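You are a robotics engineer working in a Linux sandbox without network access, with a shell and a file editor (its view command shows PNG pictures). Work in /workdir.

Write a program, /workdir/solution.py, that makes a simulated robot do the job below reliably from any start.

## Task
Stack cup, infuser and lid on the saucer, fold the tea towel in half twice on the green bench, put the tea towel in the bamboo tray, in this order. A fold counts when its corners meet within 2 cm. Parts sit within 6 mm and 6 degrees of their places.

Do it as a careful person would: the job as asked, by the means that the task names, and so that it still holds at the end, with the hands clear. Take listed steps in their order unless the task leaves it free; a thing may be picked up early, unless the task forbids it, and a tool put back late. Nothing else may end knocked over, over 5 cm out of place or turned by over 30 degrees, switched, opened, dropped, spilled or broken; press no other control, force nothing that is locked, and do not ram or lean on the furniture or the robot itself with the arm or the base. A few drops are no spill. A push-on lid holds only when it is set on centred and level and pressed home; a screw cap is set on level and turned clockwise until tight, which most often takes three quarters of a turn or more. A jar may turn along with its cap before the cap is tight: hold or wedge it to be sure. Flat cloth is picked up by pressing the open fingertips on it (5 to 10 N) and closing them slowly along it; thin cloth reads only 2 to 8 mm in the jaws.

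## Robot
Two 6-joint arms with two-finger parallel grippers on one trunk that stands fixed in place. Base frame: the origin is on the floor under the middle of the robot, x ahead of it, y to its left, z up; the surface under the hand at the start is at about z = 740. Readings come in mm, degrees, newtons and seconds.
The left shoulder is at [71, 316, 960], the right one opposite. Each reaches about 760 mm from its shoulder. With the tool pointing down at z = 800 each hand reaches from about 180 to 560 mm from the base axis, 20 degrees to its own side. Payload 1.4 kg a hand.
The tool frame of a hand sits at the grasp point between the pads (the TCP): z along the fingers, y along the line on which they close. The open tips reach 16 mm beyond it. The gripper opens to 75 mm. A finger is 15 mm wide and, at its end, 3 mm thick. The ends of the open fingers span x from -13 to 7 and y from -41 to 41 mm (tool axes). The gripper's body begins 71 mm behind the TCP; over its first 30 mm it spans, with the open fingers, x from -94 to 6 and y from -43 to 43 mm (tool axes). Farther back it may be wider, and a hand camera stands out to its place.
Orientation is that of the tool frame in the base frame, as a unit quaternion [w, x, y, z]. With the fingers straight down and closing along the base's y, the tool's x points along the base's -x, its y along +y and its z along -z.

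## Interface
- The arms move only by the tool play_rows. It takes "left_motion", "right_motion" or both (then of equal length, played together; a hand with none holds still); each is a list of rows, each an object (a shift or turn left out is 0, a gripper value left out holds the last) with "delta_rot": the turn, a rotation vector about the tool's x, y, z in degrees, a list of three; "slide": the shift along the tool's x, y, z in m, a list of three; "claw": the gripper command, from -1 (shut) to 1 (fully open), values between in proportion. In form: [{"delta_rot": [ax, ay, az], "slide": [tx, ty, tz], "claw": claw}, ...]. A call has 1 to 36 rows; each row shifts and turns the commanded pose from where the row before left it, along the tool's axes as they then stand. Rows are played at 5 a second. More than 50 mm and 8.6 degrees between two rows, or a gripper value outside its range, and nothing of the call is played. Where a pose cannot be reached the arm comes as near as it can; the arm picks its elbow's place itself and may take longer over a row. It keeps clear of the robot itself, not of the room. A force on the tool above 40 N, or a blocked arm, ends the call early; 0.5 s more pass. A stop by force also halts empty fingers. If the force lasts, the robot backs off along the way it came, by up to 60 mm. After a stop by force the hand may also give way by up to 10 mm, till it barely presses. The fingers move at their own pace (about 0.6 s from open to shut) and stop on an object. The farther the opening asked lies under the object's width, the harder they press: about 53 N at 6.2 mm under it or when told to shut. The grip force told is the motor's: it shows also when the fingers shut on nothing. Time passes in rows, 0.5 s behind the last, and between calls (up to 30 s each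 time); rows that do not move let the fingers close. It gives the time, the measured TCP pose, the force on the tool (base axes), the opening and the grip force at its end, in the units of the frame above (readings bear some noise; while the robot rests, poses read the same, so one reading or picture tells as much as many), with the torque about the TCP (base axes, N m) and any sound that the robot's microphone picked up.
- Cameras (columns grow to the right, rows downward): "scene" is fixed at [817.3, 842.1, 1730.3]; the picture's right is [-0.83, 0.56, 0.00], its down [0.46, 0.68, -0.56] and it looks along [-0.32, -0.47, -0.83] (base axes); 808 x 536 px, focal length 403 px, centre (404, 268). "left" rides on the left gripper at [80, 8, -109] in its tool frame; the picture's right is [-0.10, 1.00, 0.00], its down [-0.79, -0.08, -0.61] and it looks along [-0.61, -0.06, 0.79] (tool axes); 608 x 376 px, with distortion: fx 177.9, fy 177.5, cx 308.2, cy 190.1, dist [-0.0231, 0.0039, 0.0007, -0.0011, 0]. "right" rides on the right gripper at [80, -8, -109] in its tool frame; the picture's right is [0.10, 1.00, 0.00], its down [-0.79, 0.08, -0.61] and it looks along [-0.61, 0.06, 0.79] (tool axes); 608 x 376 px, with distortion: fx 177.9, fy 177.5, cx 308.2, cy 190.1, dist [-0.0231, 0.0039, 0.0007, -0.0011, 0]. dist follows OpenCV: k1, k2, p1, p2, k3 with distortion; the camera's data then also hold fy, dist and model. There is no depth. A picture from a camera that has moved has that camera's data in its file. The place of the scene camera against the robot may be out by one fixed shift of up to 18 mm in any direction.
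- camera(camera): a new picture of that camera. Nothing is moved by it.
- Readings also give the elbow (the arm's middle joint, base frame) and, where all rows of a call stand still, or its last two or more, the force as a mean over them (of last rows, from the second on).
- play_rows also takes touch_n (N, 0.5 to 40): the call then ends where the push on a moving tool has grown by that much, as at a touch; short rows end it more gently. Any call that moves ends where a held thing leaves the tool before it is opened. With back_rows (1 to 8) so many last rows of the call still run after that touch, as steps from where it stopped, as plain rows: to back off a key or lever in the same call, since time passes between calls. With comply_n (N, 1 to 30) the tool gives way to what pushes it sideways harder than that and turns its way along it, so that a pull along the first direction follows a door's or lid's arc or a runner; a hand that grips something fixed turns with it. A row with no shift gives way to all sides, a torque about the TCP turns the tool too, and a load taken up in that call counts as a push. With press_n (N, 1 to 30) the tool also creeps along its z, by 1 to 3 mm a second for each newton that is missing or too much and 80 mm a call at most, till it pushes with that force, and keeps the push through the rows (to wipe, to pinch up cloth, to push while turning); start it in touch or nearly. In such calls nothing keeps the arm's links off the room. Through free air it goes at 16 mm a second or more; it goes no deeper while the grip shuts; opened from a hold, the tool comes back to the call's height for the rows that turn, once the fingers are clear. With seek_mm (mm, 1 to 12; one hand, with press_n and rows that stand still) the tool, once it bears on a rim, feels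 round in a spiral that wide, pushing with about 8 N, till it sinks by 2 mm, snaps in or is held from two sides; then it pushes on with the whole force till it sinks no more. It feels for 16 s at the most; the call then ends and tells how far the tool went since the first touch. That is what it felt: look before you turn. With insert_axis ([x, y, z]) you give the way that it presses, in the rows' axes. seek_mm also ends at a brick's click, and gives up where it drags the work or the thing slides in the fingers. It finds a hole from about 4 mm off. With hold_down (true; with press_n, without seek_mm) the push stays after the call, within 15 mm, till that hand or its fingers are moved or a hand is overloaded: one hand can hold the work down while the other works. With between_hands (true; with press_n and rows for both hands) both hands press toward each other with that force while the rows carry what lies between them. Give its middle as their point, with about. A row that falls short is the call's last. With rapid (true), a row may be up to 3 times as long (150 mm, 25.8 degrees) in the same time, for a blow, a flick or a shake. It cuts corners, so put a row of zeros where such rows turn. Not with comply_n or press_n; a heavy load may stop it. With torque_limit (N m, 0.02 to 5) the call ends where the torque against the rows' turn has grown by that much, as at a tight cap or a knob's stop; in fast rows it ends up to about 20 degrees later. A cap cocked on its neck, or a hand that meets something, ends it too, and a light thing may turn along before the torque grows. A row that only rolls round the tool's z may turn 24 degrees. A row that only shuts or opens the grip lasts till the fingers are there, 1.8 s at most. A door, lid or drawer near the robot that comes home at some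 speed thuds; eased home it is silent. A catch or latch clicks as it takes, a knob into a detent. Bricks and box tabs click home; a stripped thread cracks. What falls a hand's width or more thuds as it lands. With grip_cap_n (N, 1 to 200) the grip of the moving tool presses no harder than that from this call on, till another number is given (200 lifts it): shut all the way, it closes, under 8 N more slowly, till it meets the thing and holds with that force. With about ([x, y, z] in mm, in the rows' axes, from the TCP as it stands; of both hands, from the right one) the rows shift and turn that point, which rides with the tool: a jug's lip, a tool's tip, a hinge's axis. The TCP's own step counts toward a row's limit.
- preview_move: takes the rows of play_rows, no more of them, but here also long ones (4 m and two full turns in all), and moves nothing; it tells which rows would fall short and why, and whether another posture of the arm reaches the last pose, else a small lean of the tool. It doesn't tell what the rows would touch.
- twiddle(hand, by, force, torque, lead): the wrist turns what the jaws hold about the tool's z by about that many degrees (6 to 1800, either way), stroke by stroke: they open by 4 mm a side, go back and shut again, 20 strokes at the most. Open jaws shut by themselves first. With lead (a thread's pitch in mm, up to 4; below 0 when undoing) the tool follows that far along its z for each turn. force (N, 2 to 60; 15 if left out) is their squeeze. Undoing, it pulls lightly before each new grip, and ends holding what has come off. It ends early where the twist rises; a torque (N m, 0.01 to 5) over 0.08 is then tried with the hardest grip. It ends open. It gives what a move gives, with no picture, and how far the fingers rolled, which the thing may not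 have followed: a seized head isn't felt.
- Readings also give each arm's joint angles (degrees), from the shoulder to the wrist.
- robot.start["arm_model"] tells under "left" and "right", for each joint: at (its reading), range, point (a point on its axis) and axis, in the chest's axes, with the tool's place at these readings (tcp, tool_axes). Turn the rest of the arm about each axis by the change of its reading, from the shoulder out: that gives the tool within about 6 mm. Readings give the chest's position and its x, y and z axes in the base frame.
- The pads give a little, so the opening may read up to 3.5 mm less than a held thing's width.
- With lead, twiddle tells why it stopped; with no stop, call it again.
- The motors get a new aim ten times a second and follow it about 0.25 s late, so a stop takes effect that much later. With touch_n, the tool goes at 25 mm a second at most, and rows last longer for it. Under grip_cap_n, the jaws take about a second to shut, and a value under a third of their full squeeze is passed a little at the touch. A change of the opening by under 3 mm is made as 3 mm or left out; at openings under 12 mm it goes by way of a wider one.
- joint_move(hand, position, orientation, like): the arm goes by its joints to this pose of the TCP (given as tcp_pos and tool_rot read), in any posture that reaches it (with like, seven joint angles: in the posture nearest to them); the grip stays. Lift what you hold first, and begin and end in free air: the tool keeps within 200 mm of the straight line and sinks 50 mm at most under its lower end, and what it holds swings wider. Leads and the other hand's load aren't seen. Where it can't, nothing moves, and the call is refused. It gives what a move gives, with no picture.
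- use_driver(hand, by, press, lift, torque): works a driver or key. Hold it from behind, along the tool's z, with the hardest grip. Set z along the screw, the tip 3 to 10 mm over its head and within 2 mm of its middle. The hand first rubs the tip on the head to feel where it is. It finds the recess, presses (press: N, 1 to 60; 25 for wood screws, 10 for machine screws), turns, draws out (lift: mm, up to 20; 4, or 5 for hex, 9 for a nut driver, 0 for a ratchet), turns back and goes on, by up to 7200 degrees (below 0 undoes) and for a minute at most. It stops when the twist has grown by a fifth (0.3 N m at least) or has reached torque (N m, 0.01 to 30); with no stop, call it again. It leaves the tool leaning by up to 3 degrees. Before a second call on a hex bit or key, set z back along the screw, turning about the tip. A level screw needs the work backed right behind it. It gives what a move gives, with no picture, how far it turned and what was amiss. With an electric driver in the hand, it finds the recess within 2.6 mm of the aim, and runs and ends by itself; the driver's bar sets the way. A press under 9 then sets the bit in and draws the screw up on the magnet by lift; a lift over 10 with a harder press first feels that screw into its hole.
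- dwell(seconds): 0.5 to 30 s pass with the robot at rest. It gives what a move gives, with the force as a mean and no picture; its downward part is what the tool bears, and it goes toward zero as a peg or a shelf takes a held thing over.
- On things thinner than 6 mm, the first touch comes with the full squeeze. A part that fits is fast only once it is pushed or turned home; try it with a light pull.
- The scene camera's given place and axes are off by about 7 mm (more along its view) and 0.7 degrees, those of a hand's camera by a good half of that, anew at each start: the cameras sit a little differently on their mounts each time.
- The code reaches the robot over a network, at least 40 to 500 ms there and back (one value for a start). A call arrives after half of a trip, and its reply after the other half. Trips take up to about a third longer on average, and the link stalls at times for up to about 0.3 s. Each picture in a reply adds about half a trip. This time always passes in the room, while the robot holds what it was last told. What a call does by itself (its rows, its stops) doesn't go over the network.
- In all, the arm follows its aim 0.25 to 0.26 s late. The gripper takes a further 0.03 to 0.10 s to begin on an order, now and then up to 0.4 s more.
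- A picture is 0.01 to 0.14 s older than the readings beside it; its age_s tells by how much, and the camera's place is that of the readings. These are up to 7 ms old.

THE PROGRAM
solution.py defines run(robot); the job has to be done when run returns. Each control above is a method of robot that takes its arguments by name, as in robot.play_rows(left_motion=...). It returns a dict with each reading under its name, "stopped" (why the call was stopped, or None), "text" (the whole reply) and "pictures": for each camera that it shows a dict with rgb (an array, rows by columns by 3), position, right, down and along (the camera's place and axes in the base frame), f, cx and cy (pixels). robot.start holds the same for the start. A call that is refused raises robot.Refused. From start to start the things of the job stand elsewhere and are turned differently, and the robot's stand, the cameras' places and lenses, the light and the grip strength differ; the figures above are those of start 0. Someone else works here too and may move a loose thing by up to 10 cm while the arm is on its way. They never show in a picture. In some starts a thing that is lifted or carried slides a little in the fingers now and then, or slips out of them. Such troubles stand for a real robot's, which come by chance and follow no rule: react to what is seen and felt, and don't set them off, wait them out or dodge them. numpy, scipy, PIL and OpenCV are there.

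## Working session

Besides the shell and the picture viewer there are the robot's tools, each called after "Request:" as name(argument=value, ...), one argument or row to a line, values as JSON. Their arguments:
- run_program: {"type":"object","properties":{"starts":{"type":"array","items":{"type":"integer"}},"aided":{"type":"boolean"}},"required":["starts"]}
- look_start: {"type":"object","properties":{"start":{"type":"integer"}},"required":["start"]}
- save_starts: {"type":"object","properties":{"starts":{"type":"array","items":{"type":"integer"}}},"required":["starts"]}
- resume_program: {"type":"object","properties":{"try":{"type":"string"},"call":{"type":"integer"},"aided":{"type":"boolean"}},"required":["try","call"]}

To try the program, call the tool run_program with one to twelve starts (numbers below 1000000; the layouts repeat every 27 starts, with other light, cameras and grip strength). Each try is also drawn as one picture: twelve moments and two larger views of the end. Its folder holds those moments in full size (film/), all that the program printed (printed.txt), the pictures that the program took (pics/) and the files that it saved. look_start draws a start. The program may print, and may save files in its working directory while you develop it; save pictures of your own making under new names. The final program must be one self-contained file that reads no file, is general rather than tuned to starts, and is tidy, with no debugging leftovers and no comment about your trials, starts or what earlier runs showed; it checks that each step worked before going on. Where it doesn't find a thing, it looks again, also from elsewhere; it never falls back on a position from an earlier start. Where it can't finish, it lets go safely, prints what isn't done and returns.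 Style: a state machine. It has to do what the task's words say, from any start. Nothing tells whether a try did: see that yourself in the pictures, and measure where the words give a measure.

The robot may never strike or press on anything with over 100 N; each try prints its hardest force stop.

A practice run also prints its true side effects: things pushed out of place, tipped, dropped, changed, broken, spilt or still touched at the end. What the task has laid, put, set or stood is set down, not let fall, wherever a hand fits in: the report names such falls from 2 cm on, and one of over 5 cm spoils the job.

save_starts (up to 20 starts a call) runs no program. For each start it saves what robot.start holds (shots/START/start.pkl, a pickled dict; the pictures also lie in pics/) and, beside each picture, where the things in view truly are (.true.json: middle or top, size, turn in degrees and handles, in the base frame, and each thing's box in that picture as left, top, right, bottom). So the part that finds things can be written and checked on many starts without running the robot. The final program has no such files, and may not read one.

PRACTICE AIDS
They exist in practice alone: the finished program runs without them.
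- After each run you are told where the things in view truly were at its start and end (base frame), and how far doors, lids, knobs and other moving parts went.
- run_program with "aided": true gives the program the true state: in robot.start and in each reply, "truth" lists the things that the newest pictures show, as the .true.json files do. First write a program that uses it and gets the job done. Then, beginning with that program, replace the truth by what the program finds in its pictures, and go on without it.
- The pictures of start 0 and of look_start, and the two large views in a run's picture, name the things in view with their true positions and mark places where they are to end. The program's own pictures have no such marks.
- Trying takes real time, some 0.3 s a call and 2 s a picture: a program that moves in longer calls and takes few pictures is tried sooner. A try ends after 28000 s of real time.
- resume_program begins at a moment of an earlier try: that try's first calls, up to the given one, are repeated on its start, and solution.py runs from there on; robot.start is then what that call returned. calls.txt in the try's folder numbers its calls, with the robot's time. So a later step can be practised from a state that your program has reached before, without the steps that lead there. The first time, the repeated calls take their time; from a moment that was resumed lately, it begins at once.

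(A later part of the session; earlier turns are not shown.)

```bash
cd /workdir; cat > /tmp/l.py <<'E'
import pickle,json,numpy as np,cv2
ims=[]
for s in range(40):
    d=pickle.load(open(f'shots/{s}/start.pkl','rb'))
    t=json.load(open(f'shots/{s}/pics/000_scene.true.json'))
    print('==',s,d['left_tcp_pos'],d['right_tcp_pos'],d['chest position'],d['chest axes'][0],d['pictures']['scene']['position'],d['pictures']['scene']['f'])
    for x in t['things']:
        if x['name']=='tea towel':
            c=np.array(x['own_corners']);print('   towel',c[:,:2].tolist(),x['top_z'],np.linalg.norm(c-np.roll(c,1,0),axis=1).round())
        else: print('  ',x['name'],x.get('centre',x.get('top')),x['size'],x['yaw'],end=';')
    print()
    ims.append(d['pictures']['scene']['rgb'])
for k in range(0,36,9):
    m=np.vstack([np.hstack([cv2.resize(ims[k+3*r+c],None,fx=.75,fy=.75,interpolation=cv2.INTER_AREA) for c in range(3)]) for r in range(3)])
    cv2.imwrite(f'/tmp/m{k}.png',m[...,::-1])
E
python3 /tmp/l.py
```

```text
== 0 [174.4, 531.9, 1024.8] [274.0, 15.8, 957.9] [0.1, 0.1, 959.9] [1.0, -0.0004, 0.0] [ 817.3  842.1 1730.3] 403.1
   saucer [477.0, 398.0, 748.0] [124.0, 124.0, 17.0] -87.0;   infuser cup [308.0, 425.0, 776.0] [101.0, 71.0, 72.0] 109.0;   steel infuser [432.0, 558.0, 769.0] [72.0, 72.0, 58.0] 110.0;   cup lid [693.0, 327.0, 755.0] [62.0, 62.0, 31.0] -67.0;   towel [[256.0, -173.0], [566.0, -190.0], [589.0, 267.0], [275.0, 281.0]] 752.0 [454. 310. 458. 314.]
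   green bench [595.0, 50.0, 740.0] [1180.0, 680.0] -90.0;   linen tray [445.0, -320.0, 745.0] [213.0, 288.0] -90.0;   bamboo tray [445.0, -320.0, 755.0] [225.0, 300.0, 30.0] -90.0;
== 1 [308.4, 245.9, 958.8] [274.5, 5.1, 958.7] [0.1, 0.1, 960.1] [1.0, -0.0004, 0.0] [ 540.6  665.7 1845.5] 442.7
   saucer [372.0, 409.0, 748.0] [124.0, 124.0, 17.0] 120.0;   infuser cup [217.0, 299.0, 776.0] [101.0, 71.0, 72.0] 70.0;   steel infuser [336.0, 251.0, 769.0] [72.0, 72.0, 58.0] 128.0;   cup lid [661.0, 382.0, 755.0] [62.0, 62.0, 31.0] 94.0;   towel [[176.0, -274.0], [487.0, -285.0], [500.0, 172.0], [186.0, 180.0]] 752.0 [454. 311. 457. 314.]
   green bench [495.0, -50.0, 740.0] [1180.0, 680.0] -90.0;   linen tray [345.0, -420.0, 745.0] [213.0, 288.0] -90.0;
== 2 [299.7, 361.8, 1032.9] [271.7, 26.1, 958.7] [0.1, -0.0, 959.9] [1.0, -0.0004, 0.0] [ 737.5  945.2 1626.3] 444.2
   saucer [454.0, 390.0, 748.0] [124.0, 124.0, 17.0] -82.0;   infuser cup [258.0, 361.0, 776.0] [101.0, 71.0, 72.0] -133.0;   steel infuser [590.0, 336.0, 769.0] [72.0, 72.0, 58.0] 100.0;   cup lid [391.0, 543.0, 755.0] [62.0, 62.0, 31.0] -126.0;   towel [[269.0, -166.0], [579.0, -169.0], [582.0, 288.0], [268.0, 288.0]] 752.0 [454. 310. 457. 314.]
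   green bench [545.0, 50.0, 740.0] [1180.0, 680.0] -90.0;   linen tray [395.0, -320.0, 745.0] [213.0, 288.0] -90.0;   bamboo tray [395.0, -320.0, 755.0] [225.0, 300.0, 30.0] -90.0;
== 3 [351.3, 294.6, 978.0] [272.8, -16.3, 958.4] [0.1, 0.1, 960.2] [1.0, -0.0004, 0.0] [ 744.6 -978.  1506. ] 655.1
   saucer [475.0, 334.0, 748.0] [124.0, 124.0, 17.0] -93.0;   infuser cup [268.0, 405.0, 776.0] [101.0, 71.0, 72.0] 66.0;   steel infuser [715.0, 350.0, 769.0] [72.0, 72.0, 58.0] -149.0;   cup lid [452.0, 471.0, 755.0] [62.0, 62.0, 31.0] 133.0;   towel [[325.0, -216.0], [636.0, -207.0], [619.0, 250.0], [305.0, 238.0]] 752.0 [454. 311. 457. 314.]
   green bench [545.0, 0.0, 740.0] [1180.0, 680.0] -90.0;   linen tray [395.0, -370.0, 745.0] [213.0, 288.0] -90.0;   bamboo tray [395.0, -370.0, 755.0] [225.0, 300.0, 30.0] -90.0;
== 4 [310.0, 123.8, 1003.6] [294.0, -157.8, 1003.0] [-0.1, 0.0, 960.1] [1.0, -0.0004, 0.0] [  772.8 -1182.6  2047.7] 736.3
   saucer [438.0, 134.0, 748.0] [124.0, 124.0, 17.0] 90.0;   infuser cup [281.0, 247.0, 776.0] [101.0, 71.0, 72.0] 86.0;   steel infuser [660.0, 63.0, 769.0] [72.0, 72.0, 58.0] 37.0;   cup lid [560.0, 215.0, 755.0] [62.0, 62.0, 31.0] -119.0;   towel [[236.0, -434.0], [547.0, -428.0], [536.0, 30.0], [222.0, 21.0]] 752.0 [455. 311. 458. 314.]
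   green bench [545.0, -200.0, 740.0] [1180.0, 680.0] -90.0;   linen tray [395.0, -570.0, 745.0] [213.0, 288.0] -90.0;
== 5 [319.8, 369.8, 995.5] [272.4, -7.6, 958.1] [0.0, -0.1, 960.0] [1.0, -0.0004, 0.0] [ 336.9 -955.2 1509.6] 521.1
   saucer [473.0, 415.0, 748.0] [124.0, 124.0, 17.0] -103.0;   infuser cup [319.0, 376.0, 776.0] [101.0, 71.0, 72.0] 65.0;   steel infuser [652.0, 495.0, 769.0] [72.0, 72.0, 58.0] -136.0;   cup lid [688.0, 261.0, 755.0] [62.0, 62.0, 31.0] -98.0;   towel [[295.0, -177.0], [604.0, -150.0], [561.0, 306.0], [249.0, 275.0]] 752.0 [454. 310. 458. 314.]
   green bench [595.0, 50.0, 740.0] [1180.0, 680.0] -90.0;   linen tray [445.0, -320.0, 745.0] [213.0, 288.0] -90.0;   bamboo tray [445.0, -320.0, 755.0] [225.0, 300.0, 30.0] -90.0;
== 6 [324.5, 224.8, 979.6] [268.1, -55.5, 1001.9] [0.0, -0.1, 960.0] [1.0, -0.0004, 0.0] [ 741.6  765.4 1720.6] 404.7
   saucer [333.0, 410.0, 748.0] [124.0, 124.0, 17.0] 154.0;   infuser cup [327.0, 246.0, 776.0] [101.0, 71.0, 72.0] -26.0;   steel infuser [656.0, 260.0, 769.0] [72.0, 72.0, 58.0] 69.0;   cup lid [629.0, 418.0, 755.0] [62.0, 62.0, 31.0] 18.0;   towel [[280.0, -285.0], [591.0, -280.0], [580.0, 177.0], [267.0, 169.0]] 752.0 [454. 311. 457. 313.]
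   green bench [545.0, -50.0, 740.0] [1180.0, 680.0] -90.0;   linen tray [395.0, -420.0, 745.0] [213.0, 288.0] -90.0;
== 7 [178.5, 530.0, 994.3] [273.6, -9.3, 958.1] [-0.1, -0.1, 960.0] [1.0, -0.0004, 0.0] [ 460.1 1046.3 1544.7] 576.9
   saucer [441.0, 368.0, 748.0] [124.0, 124.0, 17.0] -89.0;   infuser cup [276.0, 360.0, 776.0] [101.0, 71.0, 72.0] -112.0;   steel infuser [682.0, 299.0, 769.0] [72.0, 72.0, 58.0] -16.0;   cup lid [537.0, 513.0, 755.0] [62.0, 62.0, 31.0] 176.0;   towel [[325.0, -188.0], [633.0, -154.0], [582.0, 300.0], [270.0, 263.0]] 752.0 [454. 310. 457. 314.]
   green bench [545.0, 50.0, 740.0] [1180.0, 680.0] -90.0;   linen tray [395.0, -320.0, 745.0] [213.0, 288.0] -90.0;   bamboo tray [395.0, -320.0, 755.0] [225.0, 300.0, 30.0] -90.0;
== 8 [374.2, 283.9, 957.9] [322.5, -86.5, 958.3] [0.1, 0.1, 960.2] [1.0, 0.0, 0.0] [  426.3 -1387.7  1661.8] 736.3
   saucer [486.0, 256.0, 748.0] [124.0, 124.0, 17.0] -90.0;   infuser cup [264.0, 371.0, 776.0] [101.0, 71.0, 72.0] -104.0;   steel infuser [743.0, 234.0, 769.0] [72.0, 72.0, 58.0] 163.0;   cup lid [476.0, 386.0, 755.0] [62.0, 62.0, 31.0] -95.0;   towel [[229.0, -247.0], [539.0, -268.0], [567.0, 189.0], [254.0, 207.0]] 752.0 [455. 311. 458. 314.]
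   green bench [545.0, -50.0, 740.0] [1180.0, 680.0] -90.0;   linen tray [395.0, -420.0, 745.0] [213.0, 288.0] -90.0;   bamboo tray [395.0, -420.0, 755.0] [225.0, 300.0, 30.0] -90.0;
== 9 [321.6, 286.7, 1001.8] [273.1, 7.2, 958.3] [0.0, 0.1, 959.9] [1.0, -0.0004, 0.0] [ 254.  -939.9 1610.9] 546.9
   saucer [403.0, 325.0, 748.0] [124.0, 124.0, 17.0] -98.0;   infuser cup [216.0, 439.0, 776.0] [101.0, 71.0, 72.0] 62.0;   steel infuser [615.0, 293.0, 769.0] [72.0, 72.0, 58.0] -113.0;   cup lid [432.0, 503.0, 755.0] [62.0, 62.0, 31.0] -6.0;   towel [[189.0, -196.0], [500.0, -207.0], [515.0, 250.0], [201.0, 259.0]] 752.0 [455. 311. 457. 314.]
   green bench [495.0, 0.0, 740.0] [1180.0, 680.0] -90.0;   linen tray [345.0, -370.0, 745.0] [213.0, 288.0] -90.0;   bamboo tray [345.0, -370.0, 755.0] [225.0, 300.0, 30.0] -90.0;
== 10 [201.8, 518.1, 959.0] [272.2, -20.0, 959.3] [-0.1, -0.0, 959.9] [1.0, -0.0004, 0.0] [ 652.5  724.1 1837. ] 438.0
   saucer [479.0, 338.0, 748.0] [124.0, 124.0, 17.0] -84.0;   infuser cup [338.0, 399.0, 776.0] [101.0, 71.0, 72.0] -90.0;   steel infuser [713.0, 211.0, 769.0] [72.0, 72.0, 58.0] -85.0;   cup lid [514.0, 471.0, 755.0] [62.0, 62.0, 31.0] -59.0;   towel [[304.0, -222.0], [614.0, -203.0], [584.0, 254.0], [271.0, 232.0]] 752.0 [455. 311. 458. 314.]
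   green bench [595.0, 0.0, 740.0] [1180.0, 680.0] -90.0;   linen tray [445.0, -370.0, 745.0] [213.0, 288.0] -90.0;   bamboo tray [445.0, -370.0, 755.0] [225.0, 300.0, 30.0] -90.0;
== 11 [214.4, 510.7, 957.7] [270.7, -44.3, 958.0] [0.1, -0.1, 960.0] [1.0, -0.0004, 0.0] [ 415.3 -932.5 1702.4] 526.4
   saucer [363.0, 295.0, 748.0] [124.0, 124.0, 17.0] -97.0;   infuser cup [215.0, 260.0, 776.0] [101.0, 71.0, 72.0] 90.0;   steel infuser [627.0, 168.0, 769.0] [72.0, 72.0, 58.0] -136.0;   cup lid [457.0, 450.0, 755.0] [62.0, 62.0, 31.0] -42.0;   towel [[184.0, -249.0], [495.0, -247.0], [490.0, 211.0], [176.0, 206.0]] 752.0 [455. 311. 458. 314.]
   green bench [495.0, -50.0, 740.0] [1180.0, 680.0] -90.0;   linen tray [345.0, -420.0, 745.0] [213.0, 288.0] -90.0;   bamboo tray [345.0, -420.0, 755.0] [225.0, 300.0, 30.0] -90.0;
== 12 [344.6, 194.4, 958.6] [268.9, -54.3, 984.5] [0.1, 0.1, 960.1] [1.0, -0.0004, 0.0] [  757.4 -1016.   1597.4] 607.6
   saucer [291.0, 284.0, 748.0] [124.0, 124.0, 17.0] -21.0;   infuser cup [503.0, 393.0, 776.0] [101.0, 71.0, 72.0] -175.0;   steel infuser [667.0, 73.0, 769.0] [72.0, 72.0, 58.0] 131.0;   cup lid [657.0, 306.0, 755.0] [62.0, 62.0, 31.0] 75.0;   towel [[239.0, -336.0], [549.0, -333.0], [543.0, 124.0], [229.0, 118.0]] 752.0 [454. 310. 457. 314.]
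   green bench [545.0, -100.0, 740.0] [1180.0, 680.0] -90.0;   linen tray [395.0, -470.0, 745.0] [213.0, 288.0] -90.0;
== 13 [360.2, 251.4, 958.8] [268.5, -55.1, 958.8] [0.2, 0.1, 959.8] [1.0, 0.0, 0.0] [  793.  -1011.7  1535.8] 693.3
   saucer [355.0, 435.0, 748.0] [124.0, 124.0, 17.0] 92.0;   infuser cup [320.0, 268.0, 776.0] [101.0, 71.0, 72.0] -38.0;   steel infuser [667.0, 305.0, 769.0] [72.0, 72.0, 58.0] 46.0;   cup lid [548.0, 328.0, 755.0] [62.0, 62.0, 31.0] 97.0;   towel [[364.0, -291.0], [672.0, -257.0], [619.0, 198.0], [307.0, 160.0]] 752.0 [455. 310. 458. 314.]
   green bench [595.0, -50.0, 740.0] [1180.0, 680.0] -90.0;   linen tray [445.0, -420.0, 745.0] [213.0, 288.0] -90.0;   bamboo tray [445.0, -420.0, 755.0] [225.0, 300.0, 30.0] -90.0;
== 14 [283.2, 276.4, 990.3] [273.5, 8.8, 959.5] [-0.0, -0.0, 959.9] [1.0, -0.0004, 0.0] [ 756.5  883.9 2139.2] 542.8
   saucer [454.0, 385.0, 748.0] [124.0, 124.0, 17.0] -179.0;   infuser cup [322.0, 310.0, 776.0] [101.0, 71.0, 72.0] -67.0;   steel infuser [652.0, 352.0, 769.0] [72.0, 72.0, 58.0] -8.0;   cup lid [570.0, 512.0, 755.0] [62.0, 62.0, 31.0] -163.0;   towel [[253.0, -207.0], [564.0, -222.0], [583.0, 235.0], [269.0, 247.0]] 752.0 [454. 311. 457. 314.]
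   green bench [595.0, 0.0, 740.0] [1180.0, 680.0] -90.0;   linen tray [445.0, -370.0, 745.0] [213.0, 288.0] -90.0;
== 15 [324.7, 227.6, 988.7] [270.9, -24.0, 959.4] [0.1, -0.0, 960.0] [1.0, -0.0004, 0.0] [ 138.7  925.4 1530.5] 629.3
   saucer [374.0, 298.0, 748.0] [124.0, 124.0, 17.0] -28.0;   infuser cup [215.0, 325.0, 776.0] [101.0, 71.0, 72.0] -73.0;   steel infuser [579.0, 139.0, 769.0] [72.0, 72.0, 58.0] 62.0;   cup lid [489.0, 474.0, 755.0] [62.0, 62.0, 31.0] -133.0;   towel [[203.0, -258.0], [513.0, -238.0], [481.0, 219.0], [168.0, 195.0]] 752.0 [454. 311. 458. 314.]
   green bench [495.0, -50.0, 740.0] [1180.0, 680.0] -90.0;   linen tray [345.0, -420.0, 745.0] [213.0, 288.0] -90.0;
== 16 [307.0, 302.4, 1012.2] [269.3, -48.9, 958.1] [0.2, 0.1, 959.9] [1.0, -0.0004, 0.0] [ 531.3 -906.6 2149.4] 670.6
   saucer [516.0, 313.0, 748.0] [124.0, 124.0, 17.0] -82.0;   infuser cup [318.0, 414.0, 776.0] [101.0, 71.0, 72.0] 137.0;   steel infuser [720.0, 327.0, 769.0] [72.0, 72.0, 58.0] -131.0;   cup lid [512.0, 450.0, 755.0] [62.0, 62.0, 31.0] -92.0;   towel [[359.0, -240.0], [670.0, -233.0], [657.0, 224.0], [343.0, 214.0]] 752.0 [454. 311. 457. 314.]
   green bench [595.0, 0.0, 740.0] [1180.0, 680.0] -90.0;   linen tray [445.0, -370.0, 745.0] [213.0, 288.0] -90.0;   bamboo tray [445.0, -370.0, 755.0] [225.0, 300.0, 30.0] -90.0;
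== 17 [301.2, 255.5, 957.5] [273.3, -22.9, 958.1] [-0.0, -0.1, 960.2] [1.0, -0.0004, 0.0] [ 464.6 1138.5 1938.2] 701.2
   saucer [460.0, 343.0, 748.0] [124.0, 124.0, 17.0] -80.0;   infuser cup [242.0, 377.0, 776.0] [101.0, 71.0, 72.0] 62.0;   steel infuser [599.0, 383.0, 769.0] [72.0, 72.0, 58.0] 141.0;   cup lid [731.0, 358.0, 755.0] [62.0, 62.0, 31.0] 56.0;   towel [[230.0, -234.0], [540.0, -228.0], [529.0, 230.0], [215.0, 221.0]] 752.0 [455. 310. 458. 314.]
   green bench [545.0, 0.0, 740.0] [1180.0, 680.0] -90.0;   linen tray [395.0, -370.0, 745.0] [213.0, 288.0] -90.0;   bamboo tray [395.0, -370.0, 755.0] [225.0, 300.0, 30.0] -90.0;
== 18 [325.6, 224.9, 958.7] [318.2, -99.6, 959.5] [-0.1, 0.1, 960.0] [1.0, 0.0, 0.0] [ 555.2  828.9 2132.3] 624.5
   saucer [483.0, 215.0, 748.0] [124.0, 124.0, 17.0] 9.0;   infuser cup [241.0, 248.0, 776.0] [101.0, 71.0, 72.0] -17.0;   steel infuser [700.0, 361.0, 769.0] [72.0, 72.0, 58.0] -157.0;   cup lid [716.0, 233.0, 755.0] [62.0, 62.0, 31.0] 120.0;   towel [[253.0, -341.0], [563.0, -330.0], [544.0, 128.0], [230.0, 113.0]] 752.0 [455. 310. 458. 314.]
   green bench [545.0, -100.0, 740.0] [1180.0, 680.0] -90.0;   linen tray [395.0, -470.0, 745.0] [213.0, 288.0] -90.0;   bamboo tray [395.0, -470.0, 755.0] [225.0, 300.0, 30.0] -90.0;
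== 19 [202.0, 517.9, 959.3] [271.9, -26.5, 959.3] [0.1, -0.0, 960.1] [1.0, -0.0004, 0.0] [  572.7 -1007.7  2105.1] 636.7
   saucer [400.0, 442.0, 748.0] [124.0, 124.0, 17.0] -153.0;   infuser cup [330.0, 254.0, 776.0] [101.0, 71.0, 72.0] 37.0;   steel infuser [613.0, 257.0, 769.0] [72.0, 72.0, 58.0] 174.0;   cup lid [542.0, 420.0, 755.0] [62.0, 62.0, 31.0] -47.0;   towel [[215.0, -281.0], [526.0, -292.0], [539.0, 165.0], [225.0, 173.0]] 752.0 [454. 311. 457. 314.]
   green bench [545.0, -50.0, 740.0] [1180.0, 680.0] -90.0;   linen tray [395.0, -420.0, 745.0] [213.0, 288.0] -90.0;
== 20 [336.3, 204.3, 978.3] [269.7, -47.4, 958.2] [-0.1, -0.1, 959.9] [1.0, -0.0004, 0.0] [-219.9  666.1 2122.3] 736.3
   saucer [359.0, 265.0, 748.0] [124.0, 124.0, 17.0] -102.0;   infuser cup [213.0, 267.0, 776.0] [101.0, 71.0, 72.0] 76.0;   steel infuser [640.0, 184.0, 769.0] [72.0, 72.0, 58.0] 113.0;   cup lid [363.0, 417.0, 755.0] [62.0, 62.0, 31.0] -109.0;   towel [[211.0, -260.0], [521.0, -279.0], [547.0, 178.0], [234.0, 194.0]] 752.0 [455. 311. 458. 313.]
   green bench [495.0, -50.0, 740.0] [1180.0, 680.0] -90.0;   linen tray [345.0, -420.0, 745.0] [213.0, 288.0] -90.0;   bamboo tray [345.0, -420.0, 755.0] [225.0, 300.0, 30.0] -90.0;
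== 21 [327.1, 223.3, 982.4] [321.5, -94.1, 957.8] [-0.0, 0.1, 960.0] [1.0, -0.0004, 0.0] [ 821.7  723.6 1701.3] 428.5
   saucer [493.0, 241.0, 748.0] [124.0, 124.0, 17.0] -91.0;   infuser cup [328.0, 221.0, 776.0] [101.0, 71.0, 72.0] -2.0;   steel infuser [675.0, 129.0, 769.0] [72.0, 72.0, 58.0] 106.0;   cup lid [557.0, 397.0, 755.0] [62.0, 62.0, 31.0] 39.0;   towel [[305.0, -322.0], [616.0, -324.0], [617.0, 134.0], [303.0, 133.0]] 752.0 [455. 311. 458. 314.]
   green bench [595.0, -100.0, 740.0] [1180.0, 680.0] -90.0;   linen tray [445.0, -470.0, 745.0] [213.0, 288.0] -90.0;   bamboo tray [445.0, -470.0, 755.0] [225.0, 300.0, 30.0] -90.0;
== 22 [209.9, 614.9, 959.0] [273.7, -1.2, 959.5] [0.0, -0.0, 960.1] [1.0, -0.0004, 0.0] [ 514.8 1002.1 1533.8] 557.0
   saucer [382.0, 490.0, 748.0] [124.0, 124.0, 17.0] 90.0;   infuser cup [291.0, 305.0, 776.0] [101.0, 71.0, 72.0] 139.0;   steel infuser [534.0, 354.0, 769.0] [72.0, 72.0, 58.0] 4.0;   cup lid [660.0, 500.0, 755.0] [62.0, 62.0, 31.0] 4.0;   towel [[253.0, -151.0], [554.0, -229.0], [668.0, 214.0], [363.0, 291.0]] 752.0 [455. 311. 457. 315.]
   green bench [545.0, 0.0, 740.0] [1180.0, 680.0] -90.0;   linen tray [395.0, -370.0, 745.0] [213.0, 288.0] -90.0;   bamboo tray [395.0, -370.0, 755.0] [225.0, 300.0, 30.0] -90.0;
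== 23 [261.3, 462.9, 957.7] [348.9, -182.9, 958.3] [-0.0, -0.1, 960.0] [1.0, -0.0004, 0.0] [  849.6 -1120.8  1493.2] 649.0
   saucer [557.0, 174.0, 748.0] [124.0, 124.0, 17.0] -101.0;   infuser cup [374.0, 231.0, 776.0] [101.0, 71.0, 72.0] -69.0;   steel infuser [737.0, 51.0, 769.0] [72.0, 72.0, 58.0] -79.0;   cup lid [531.0, 325.0, 755.0] [62.0, 62.0, 31.0] 115.0;   towel [[355.0, -372.0], [666.0, -374.0], [667.0, 84.0], [353.0, 83.0]] 752.0 [455. 311. 458. 314.]
   green bench [645.0, -150.0, 740.0] [1180.0, 680.0] -90.0;   linen tray [495.0, -520.0, 745.0] [213.0, 288.0] -90.0;   bamboo tray [495.0, -520.0, 755.0] [225.0, 300.0, 30.0] -90.0;
== 24 [236.8, 492.2, 957.3] [317.7, -103.4, 958.2] [0.0, 0.2, 959.9] [1.0, -0.0004, 0.0] [ 791.7 -759.1 1853.3] 611.4
   saucer [469.0, 238.0, 748.0] [124.0, 124.0, 17.0] -87.0;   infuser cup [326.0, 282.0, 776.0] [101.0, 71.0, 72.0] -116.0;   steel infuser [615.0, 227.0, 769.0] [72.0, 72.0, 58.0] -52.0;   cup lid [602.0, 385.0, 755.0] [62.0, 62.0, 31.0] 53.0;   towel [[290.0, -316.0], [601.0, -319.0], [602.0, 138.0], [288.0, 138.0]] 752.0 [454. 311. 457. 314.]
   green bench [595.0, -100.0, 740.0] [1180.0, 680.0] -90.0;   linen tray [445.0, -470.0, 745.0] [213.0, 288.0] -90.0;
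== 25 [317.5, 270.2, 1004.2] [272.5, -32.8, 982.8] [-0.0, 0.0, 960.1] [1.0, -0.0004, 0.0] [ 706.5 -683.7 1881.1] 619.3
   saucer [457.0, 272.0, 748.0] [124.0, 124.0, 17.0] -63.0;   infuser cup [269.0, 379.0, 776.0] [101.0, 71.0, 72.0] 77.0;   steel infuser [635.0, 170.0, 769.0] [72.0, 72.0, 58.0] -73.0;   cup lid [646.0, 341.0, 755.0] [62.0, 62.0, 31.0] 5.0;   towel [[240.0, -252.0], [550.0, -245.0], [537.0, 213.0], [223.0, 202.0]] 752.0 [454. 310. 458. 314.]
   green bench [545.0, -50.0, 740.0] [1180.0, 680.0] -90.0;   linen tray [395.0, -420.0, 745.0] [213.0, 288.0] -90.0;
== 26 [341.4, 268.0, 959.1] [399.7, -301.0, 959.9] [-0.1, 0.1, 960.1] [1.0, 0.0, 0.0] [-590.9 1133.8 2030. ] 736.3
   saucer [366.0, 341.0, 748.0] [124.0, 124.0, 17.0] 89.0;   infuser cup [212.0, 256.0, 776.0] [101.0, 71.0, 72.0] -48.0;   steel infuser [593.0, 196.0, 769.0] [72.0, 72.0, 58.0] -65.0;   cup lid [615.0, 346.0, 755.0] [62.0, 62.0, 31.0] 19.0;   towel [[178.0, -334.0], [488.0, -341.0], [497.0, 116.0], [183.0, 120.0]] 752.0 [454. 310. 457. 314.]
   green bench [495.0, -100.0, 740.0] [1180.0, 680.0] -90.0;   linen tray [345.0, -470.0, 745.0] [213.0, 288.0] -90.0;   bamboo tray [345.0, -470.0, 755.0] [225.0, 300.0, 30.0] -90.0;
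== 27 [255.5, 300.5, 982.8] [274.1, 5.0, 958.2] [0.0, 0.1, 960.0] [1.0, -0.0004, 0.0] [ 600.   840.6 1784. ] 456.7
   saucer [477.0, 398.0, 748.0] [124.0, 124.0, 17.0] -87.0;   infuser cup [308.0, 425.0, 776.0] [101.0, 71.0, 72.0] 109.0;   steel infuser [432.0, 558.0, 769.0] [72.0, 72.0, 58.0] 110.0;   cup lid [693.0, 327.0, 755.0] [62.0, 62.0, 31.0] -67.0;   towel [[256.0, -173.0], [566.0, -190.0], [589.0, 267.0], [275.0, 281.0]] 752.0 [454. 310. 458. 314.]
   green bench [595.0, 50.0, 740.0] [1180.0, 680.0] -90.0;   linen tray [445.0, -320.0, 745.0] [213.0, 288.0] -90.0;   bamboo tray [445.0, -320.0, 755.0] [225.0, 300.0, 30.0] -90.0;
== 28 [283.7, 276.4, 999.5] [273.4, 4.4, 959.2] [-0.1, -0.0, 960.1] [1.0, -0.0004, 0.0] [-457.9 1387.8 1876.5] 736.3
   saucer [372.0, 409.0, 748.0] [124.0, 124.0, 17.0] 120.0;   infuser cup [217.0, 299.0, 776.0] [101.0, 71.0, 72.0] 70.0;   steel infuser [336.0, 251.0, 769.0] [72.0, 72.0, 58.0] 128.0;   cup lid [661.0, 382.0, 755.0] [62.0, 62.0, 31.0] 94.0;   towel [[176.0, -274.0], [487.0, -285.0], [500.0, 172.0], [186.0, 180.0]] 752.0 [454. 311. 457. 314.]
   green bench [495.0, -50.0, 740.0] [1180.0, 680.0] -90.0;   linen tray [345.0, -420.0, 745.0] [213.0, 288.0] -90.0;
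== 29 [305.8, 422.7, 1014.3] [272.7, -9.6, 958.3] [-0.0, -0.1, 960.0] [1.0, -0.0004, 0.0] [-335.  1080.7 1717.4] 736.3
   saucer [454.0, 390.0, 748.0] [124.0, 124.0, 17.0] -82.0;   infuser cup [258.0, 361.0, 776.0] [101.0, 71.0, 72.0] -133.0;   steel infuser [590.0, 336.0, 769.0] [72.0, 72.0, 58.0] 100.0;   cup lid [391.0, 543.0, 755.0] [62.0, 62.0, 31.0] -126.0;   towel [[269.0, -166.0], [579.0, -169.0], [582.0, 288.0], [268.0, 288.0]] 752.0 [454. 310. 457. 314.]
   green bench [545.0, 50.0, 740.0] [1180.0, 680.0] -90.0;   linen tray [395.0, -320.0, 745.0] [213.0, 288.0] -90.0;   bamboo tray [395.0, -320.0, 755.0] [225.0, 300.0, 30.0] -90.0;
== 30 [333.5, 307.0, 957.8] [272.9, 10.4, 958.3] [-0.0, -0.1, 960.0] [1.0, -0.0004, 0.0] [ 722.9  901.8 1626.2] 453.6
   saucer [475.0, 334.0, 748.0] [124.0, 124.0, 17.0] -93.0;   infuser cup [268.0, 405.0, 776.0] [101.0, 71.0, 72.0] 66.0;   steel infuser [715.0, 350.0, 769.0] [72.0, 72.0, 58.0] -149.0;   cup lid [452.0, 471.0, 755.0] [62.0, 62.0, 31.0] 133.0;   towel [[325.0, -216.0], [636.0, -207.0], [619.0, 250.0], [305.0, 238.0]] 752.0 [454. 311. 457. 314.]
   green bench [545.0, 0.0, 740.0] [1180.0, 680.0] -90.0;   linen tray [395.0, -370.0, 745.0] [213.0, 288.0] -90.0;
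== 31 [309.4, 126.4, 959.0] [354.1, -174.4, 959.0] [0.1, -0.1, 959.9] [1.0, -0.0004, 0.0] [-600.1 1018.6 1994.8] 736.3
   saucer [438.0, 134.0, 748.0] [124.0, 124.0, 17.0] 90.0;   infuser cup [281.0, 247.0, 776.0] [101.0, 71.0, 72.0] 86.0;   steel infuser [660.0, 63.0, 769.0] [72.0, 72.0, 58.0] 37.0;   cup lid [560.0, 215.0, 755.0] [62.0, 62.0, 31.0] -119.0;   towel [[236.0, -434.0], [547.0, -428.0], [536.0, 30.0], [222.0, 21.0]] 752.0 [455. 311. 458. 314.]
   green bench [545.0, -200.0, 740.0] [1180.0, 680.0] -90.0;   linen tray [395.0, -570.0, 745.0] [213.0, 288.0] -90.0;
== 32 [343.8, 362.0, 957.8] [271.1, 19.1, 958.5] [0.1, 0.2, 960.0] [1.0, -0.0004, 0.0] [ 363.  -933.4 1551.5] 521.6
   saucer [473.0, 415.0, 748.0] [124.0, 124.0, 17.0] -103.0;   infuser cup [319.0, 376.0, 776.0] [101.0, 71.0, 72.0] 65.0;   steel infuser [652.0, 495.0, 769.0] [72.0, 72.0, 58.0] -136.0;   cup lid [688.0, 261.0, 755.0] [62.0, 62.0, 31.0] -98.0;   towel [[295.0, -177.0], [604.0, -150.0], [561.0, 306.0], [249.0, 275.0]] 752.0 [454. 310. 458. 314.]
   green bench [595.0, 50.0, 740.0] [1180.0, 680.0] -90.0;   linen tray [445.0, -320.0, 745.0] [213.0, 288.0] -90.0;   bamboo tray [445.0, -320.0, 755.0] [225.0, 300.0, 30.0] -90.0;
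== 33 [330.5, 260.9, 958.8] [270.7, -34.7, 959.3] [0.1, -0.1, 960.1] [1.0, -0.0004, 0.0] [ 735.3 -965.2 1606.3] 697.7
   saucer [333.0, 410.0, 748.0] [124.0, 124.0, 17.0] 154.0;   infuser cup [327.0, 246.0, 776.0] [101.0, 71.0, 72.0] -26.0;   steel infuser [656.0, 260.0, 769.0] [72.0, 72.0, 58.0] 69.0;   cup lid [629.0, 418.0, 755.0] [62.0, 62.0, 31.0] 18.0;   towel [[280.0, -285.0], [591.0, -280.0], [580.0, 177.0], [267.0, 169.0]] 752.0 [454. 311. 457. 313.]
   green bench [545.0, -50.0, 740.0] [1180.0, 680.0] -90.0;   linen tray [395.0, -420.0, 745.0] [213.0, 288.0] -90.0;
== 34 [258.1, 299.8, 1012.4] [273.7, 11.0, 958.3] [0.1, -0.0, 959.9] [1.0, -0.0004, 0.0] [-657.2 1255.7 1930.4] 736.3
   saucer [441.0, 368.0, 748.0] [124.0, 124.0, 17.0] -89.0;   infuser cup [276.0, 360.0, 776.0] [101.0, 71.0, 72.0] -112.0;   steel infuser [682.0, 299.0, 769.0] [72.0, 72.0, 58.0] -16.0;   cup lid [537.0, 513.0, 755.0] [62.0, 62.0, 31.0] 176.0;   towel [[325.0, -188.0], [633.0, -154.0], [582.0, 300.0], [270.0, 263.0]] 752.0 [454. 310. 457. 314.]
   green bench [545.0, 50.0, 740.0] [1180.0, 680.0] -90.0;   linen tray [395.0, -320.0, 745.0] [213.0, 288.0] -90.0;   bamboo tray [395.0, -320.0, 755.0] [225.0, 300.0, 30.0] -90.0;
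== 35 [355.6, 240.9, 957.8] [271.3, -38.6, 981.1] [0.0, -0.1, 960.1] [1.0, -0.0004, 0.0] [ 764.1 -994.4 1552.1] 694.4
   saucer [486.0, 256.0, 748.0] [124.0, 124.0, 17.0] -90.0;   infuser cup [264.0, 371.0, 776.0] [101.0, 71.0, 72.0] -104.0;   steel infuser [743.0, 234.0, 769.0] [72.0, 72.0, 58.0] 163.0;   cup lid [476.0, 386.0, 755.0] [62.0, 62.0, 31.0] -95.0;   towel [[229.0, -247.0], [539.0, -268.0], [567.0, 189.0], [254.0, 207.0]] 752.0 [455. 311. 458. 314.]
   green bench [545.0, -50.0, 740.0] [1180.0, 680.0] -90.0;   linen tray [395.0, -420.0, 745.0] [213.0, 288.0] -90.0;
== 36 [321.2, 338.1, 1024.4] [273.7, 21.0, 958.0] [-0.2, -0.0, 960.1] [1.0, -0.0004, 0.0] [-336.5  609.1 1600.3] 602.8
   saucer [403.0, 325.0, 748.0] [124.0, 124.0, 17.0] -98.0;   infuser cup [216.0, 439.0, 776.0] [101.0, 71.0, 72.0] 62.0;   steel infuser [615.0, 293.0, 769.0] [72.0, 72.0, 58.0] -113.0;   cup lid [432.0, 503.0, 755.0] [62.0, 62.0, 31.0] -6.0;   towel [[189.0, -196.0], [500.0, -207.0], [515.0, 250.0], [201.0, 259.0]] 752.0 [455. 311. 457. 314.]
   green bench [495.0, 0.0, 740.0] [1180.0, 680.0] -90.0;   linen tray [345.0, -370.0, 745.0] [213.0, 288.0] -90.0;
== 37 [331.9, 326.2, 959.0] [270.0, -44.5, 958.9] [-0.1, -0.1, 959.9] [1.0, -0.0004, 0.0] [ 757.7  709.8 1824.8] 407.8
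   saucer [479.0, 338.0, 748.0] [124.0, 124.0, 17.0] -84.0;   infuser cup [338.0, 399.0, 776.0] [101.0, 71.0, 72.0] -90.0;   steel infuser [713.0, 211.0, 769.0] [72.0, 72.0, 58.0] -85.0;   cup lid [514.0, 471.0, 755.0] [62.0, 62.0, 31.0] -59.0;   towel [[304.0, -222.0], [614.0, -203.0], [584.0, 254.0], [271.0, 232.0]] 752.0 [455. 311. 458. 314.]
   green bench [595.0, 0.0, 740.0] [1180.0, 680.0] -90.0;   linen tray [445.0, -370.0, 745.0] [213.0, 288.0] -90.0;   bamboo tray [445.0, -370.0, 755.0] [225.0, 300.0, 30.0] -90.0;
== 38 [332.9, 212.4, 990.7] [271.6, -39.3, 995.4] [-0.0, -0.0, 960.0] [1.0, 0.0, 0.0] [  672.2 -1350.   1677.3] 736.3
   saucer [363.0, 295.0, 748.0] [124.0, 124.0, 17.0] -97.0;   infuser cup [214.0, 260.0, 776.0] [101.0, 71.0, 72.0] 90.0;   steel infuser [627.0, 168.0, 769.0] [72.0, 72.0, 58.0] -136.0;   cup lid [457.0, 450.0, 755.0] [62.0, 62.0, 31.0] -41.0;   towel [[184.0, -248.0], [495.0, -247.0], [490.0, 211.0], [176.0, 206.0]] 752.0 [454. 311. 458. 314.]
   green bench [495.0, -50.0, 740.0] [1180.0, 680.0] -90.0;   linen tray [345.0, -420.0, 745.0] [213.0, 288.0] -90.0;
== 39 [236.2, 493.2, 1006.5] [314.2, -113.9, 959.3] [-0.0, -0.0, 959.9] [1.0, -0.0004, 0.0] [ 480.9  812.9 1668.8] 531.2
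   saucer [291.0, 284.0, 748.0] [124.0, 124.0, 17.0] -21.0;   infuser cup [503.0, 393.0, 776.0] [101.0, 71.0, 72.0] -175.0;   steel infuser [667.0, 73.0, 769.0] [72.0, 72.0, 58.0] 131.0;   cup lid [657.0, 306.0, 755.0] [62.0, 62.0, 31.0] 75.0;   towel [[239.0, -336.0], [549.0, -333.0], [543.0, 124.0], [229.0, 118.0]] 752.0 [454. 310. 457. 314.]
   green bench [545.0, -100.0, 740.0] [1180.0, 680.0] -90.0;   linen tray [395.0, -470.0, 745.0] [213.0, 288.0] -90.0;   bamboo tray [395.0, -470.0, 755.0] [225.0, 300.0, 30.0] -90.0;
```

View /tmp/m0.png

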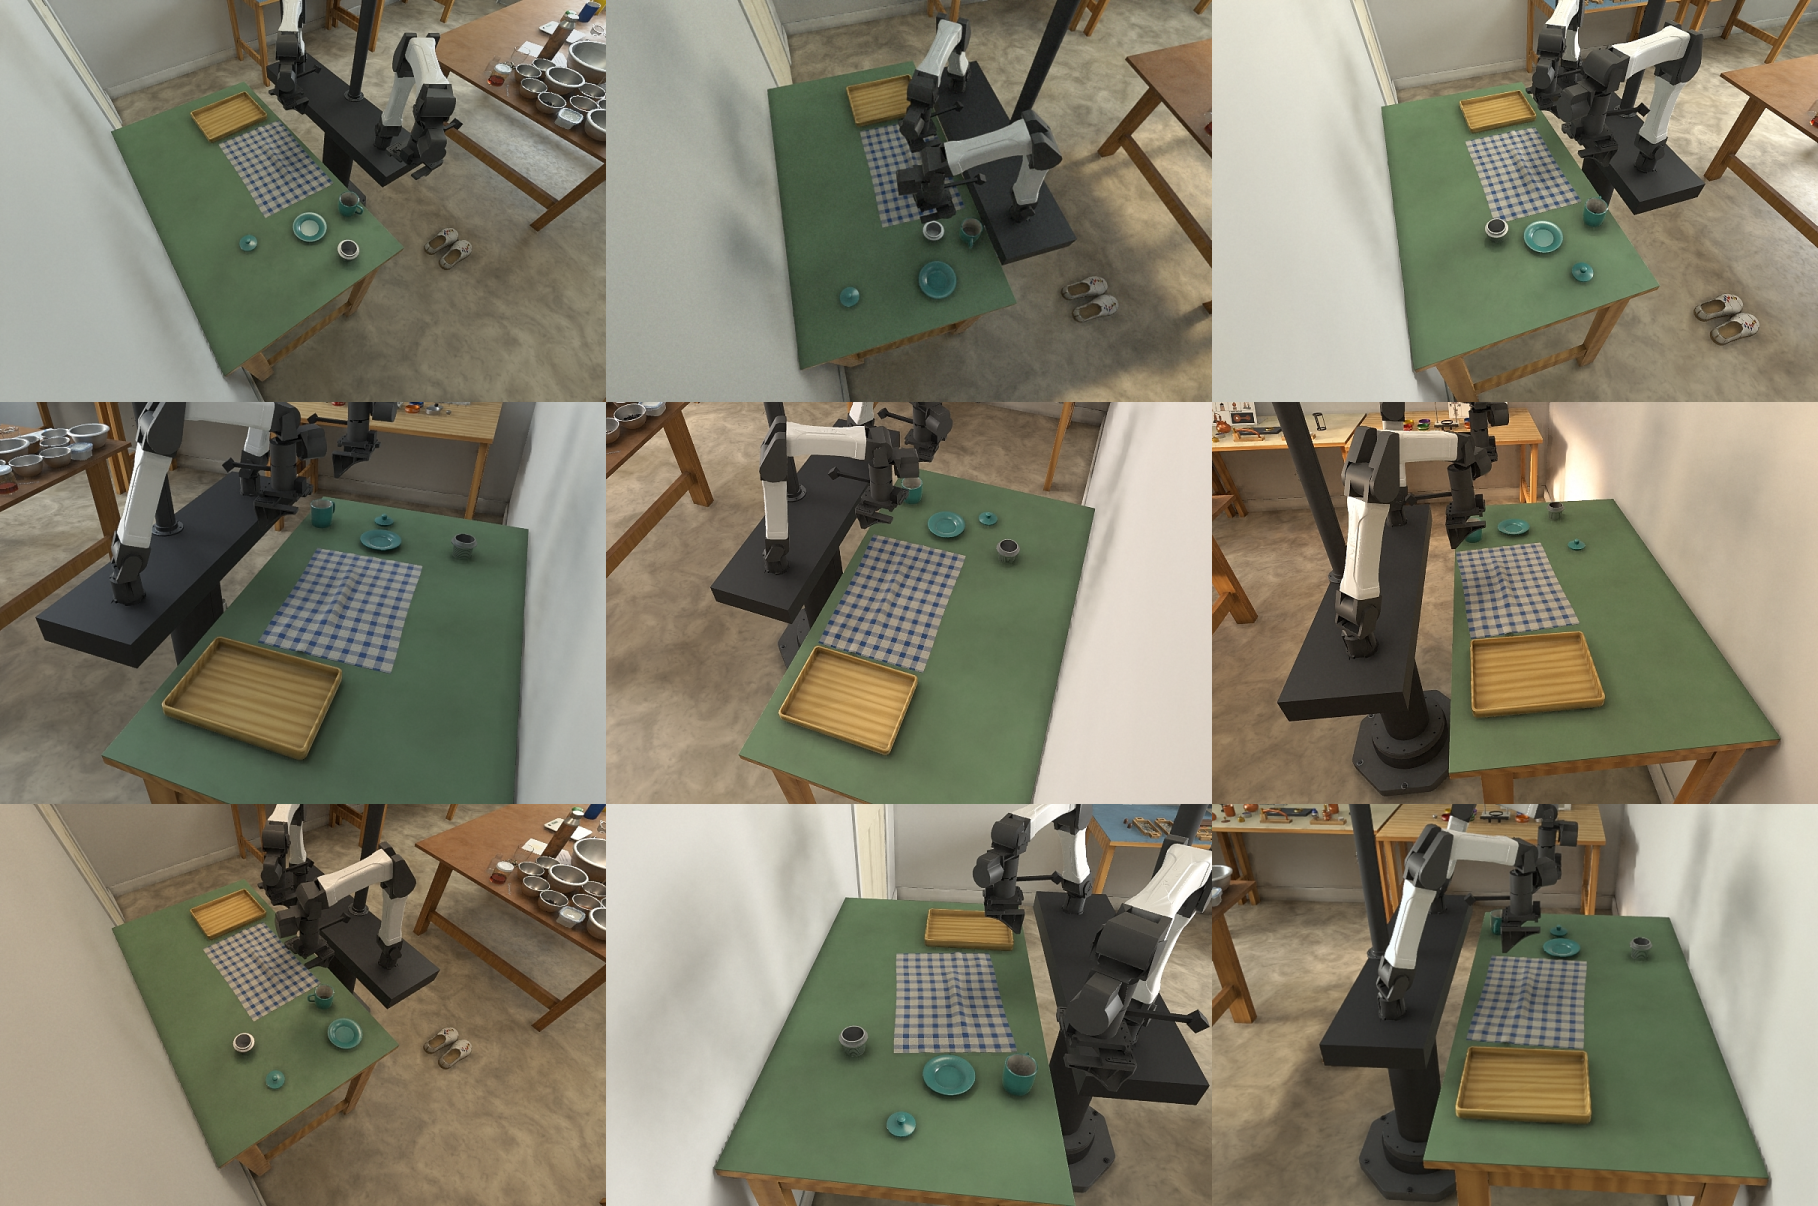

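```bash
cd /workdir; cat > /tmp/l2.py <<'E'
import pickle,json,numpy as np,cv2
rows=[]
for name in ['saucer','infuser cup','steel infuser','cup lid']:
    row=[]
    for s in [3,7,15,17,22,39,18]:
        d=pickle.load(open(f'shots/{s}/start.pkl','rb'))
        t=json.load(open(f'shots/{s}/pics/000_scene.true.json'))
        x=[x for x in t['things'] if x['name']==name]
        if not x: row.append(np.zeros((256,256,3),np.uint8)); continue
        b=x[0]['box'];cx=(b[0]+b[2])/2;cy=(b[1]+b[3])/2;r=int(max(b[2]-b[0],b[3]-b[1])*.7)
        im=cv2.getRectSubPix(d['pictures']['scene']['rgb'],(2*r,2*r),(cx,cy))
        row.append(cv2.resize(im,(256,256),interpolation=cv2.INTER_CUBIC))
    rows.append(np.hstack(row))
cv2.imwrite('/tmp/z.png',np.vstack(rows)[...,::-1])
E
python3 /tmp/l2.py
```

```text
(no output)
```

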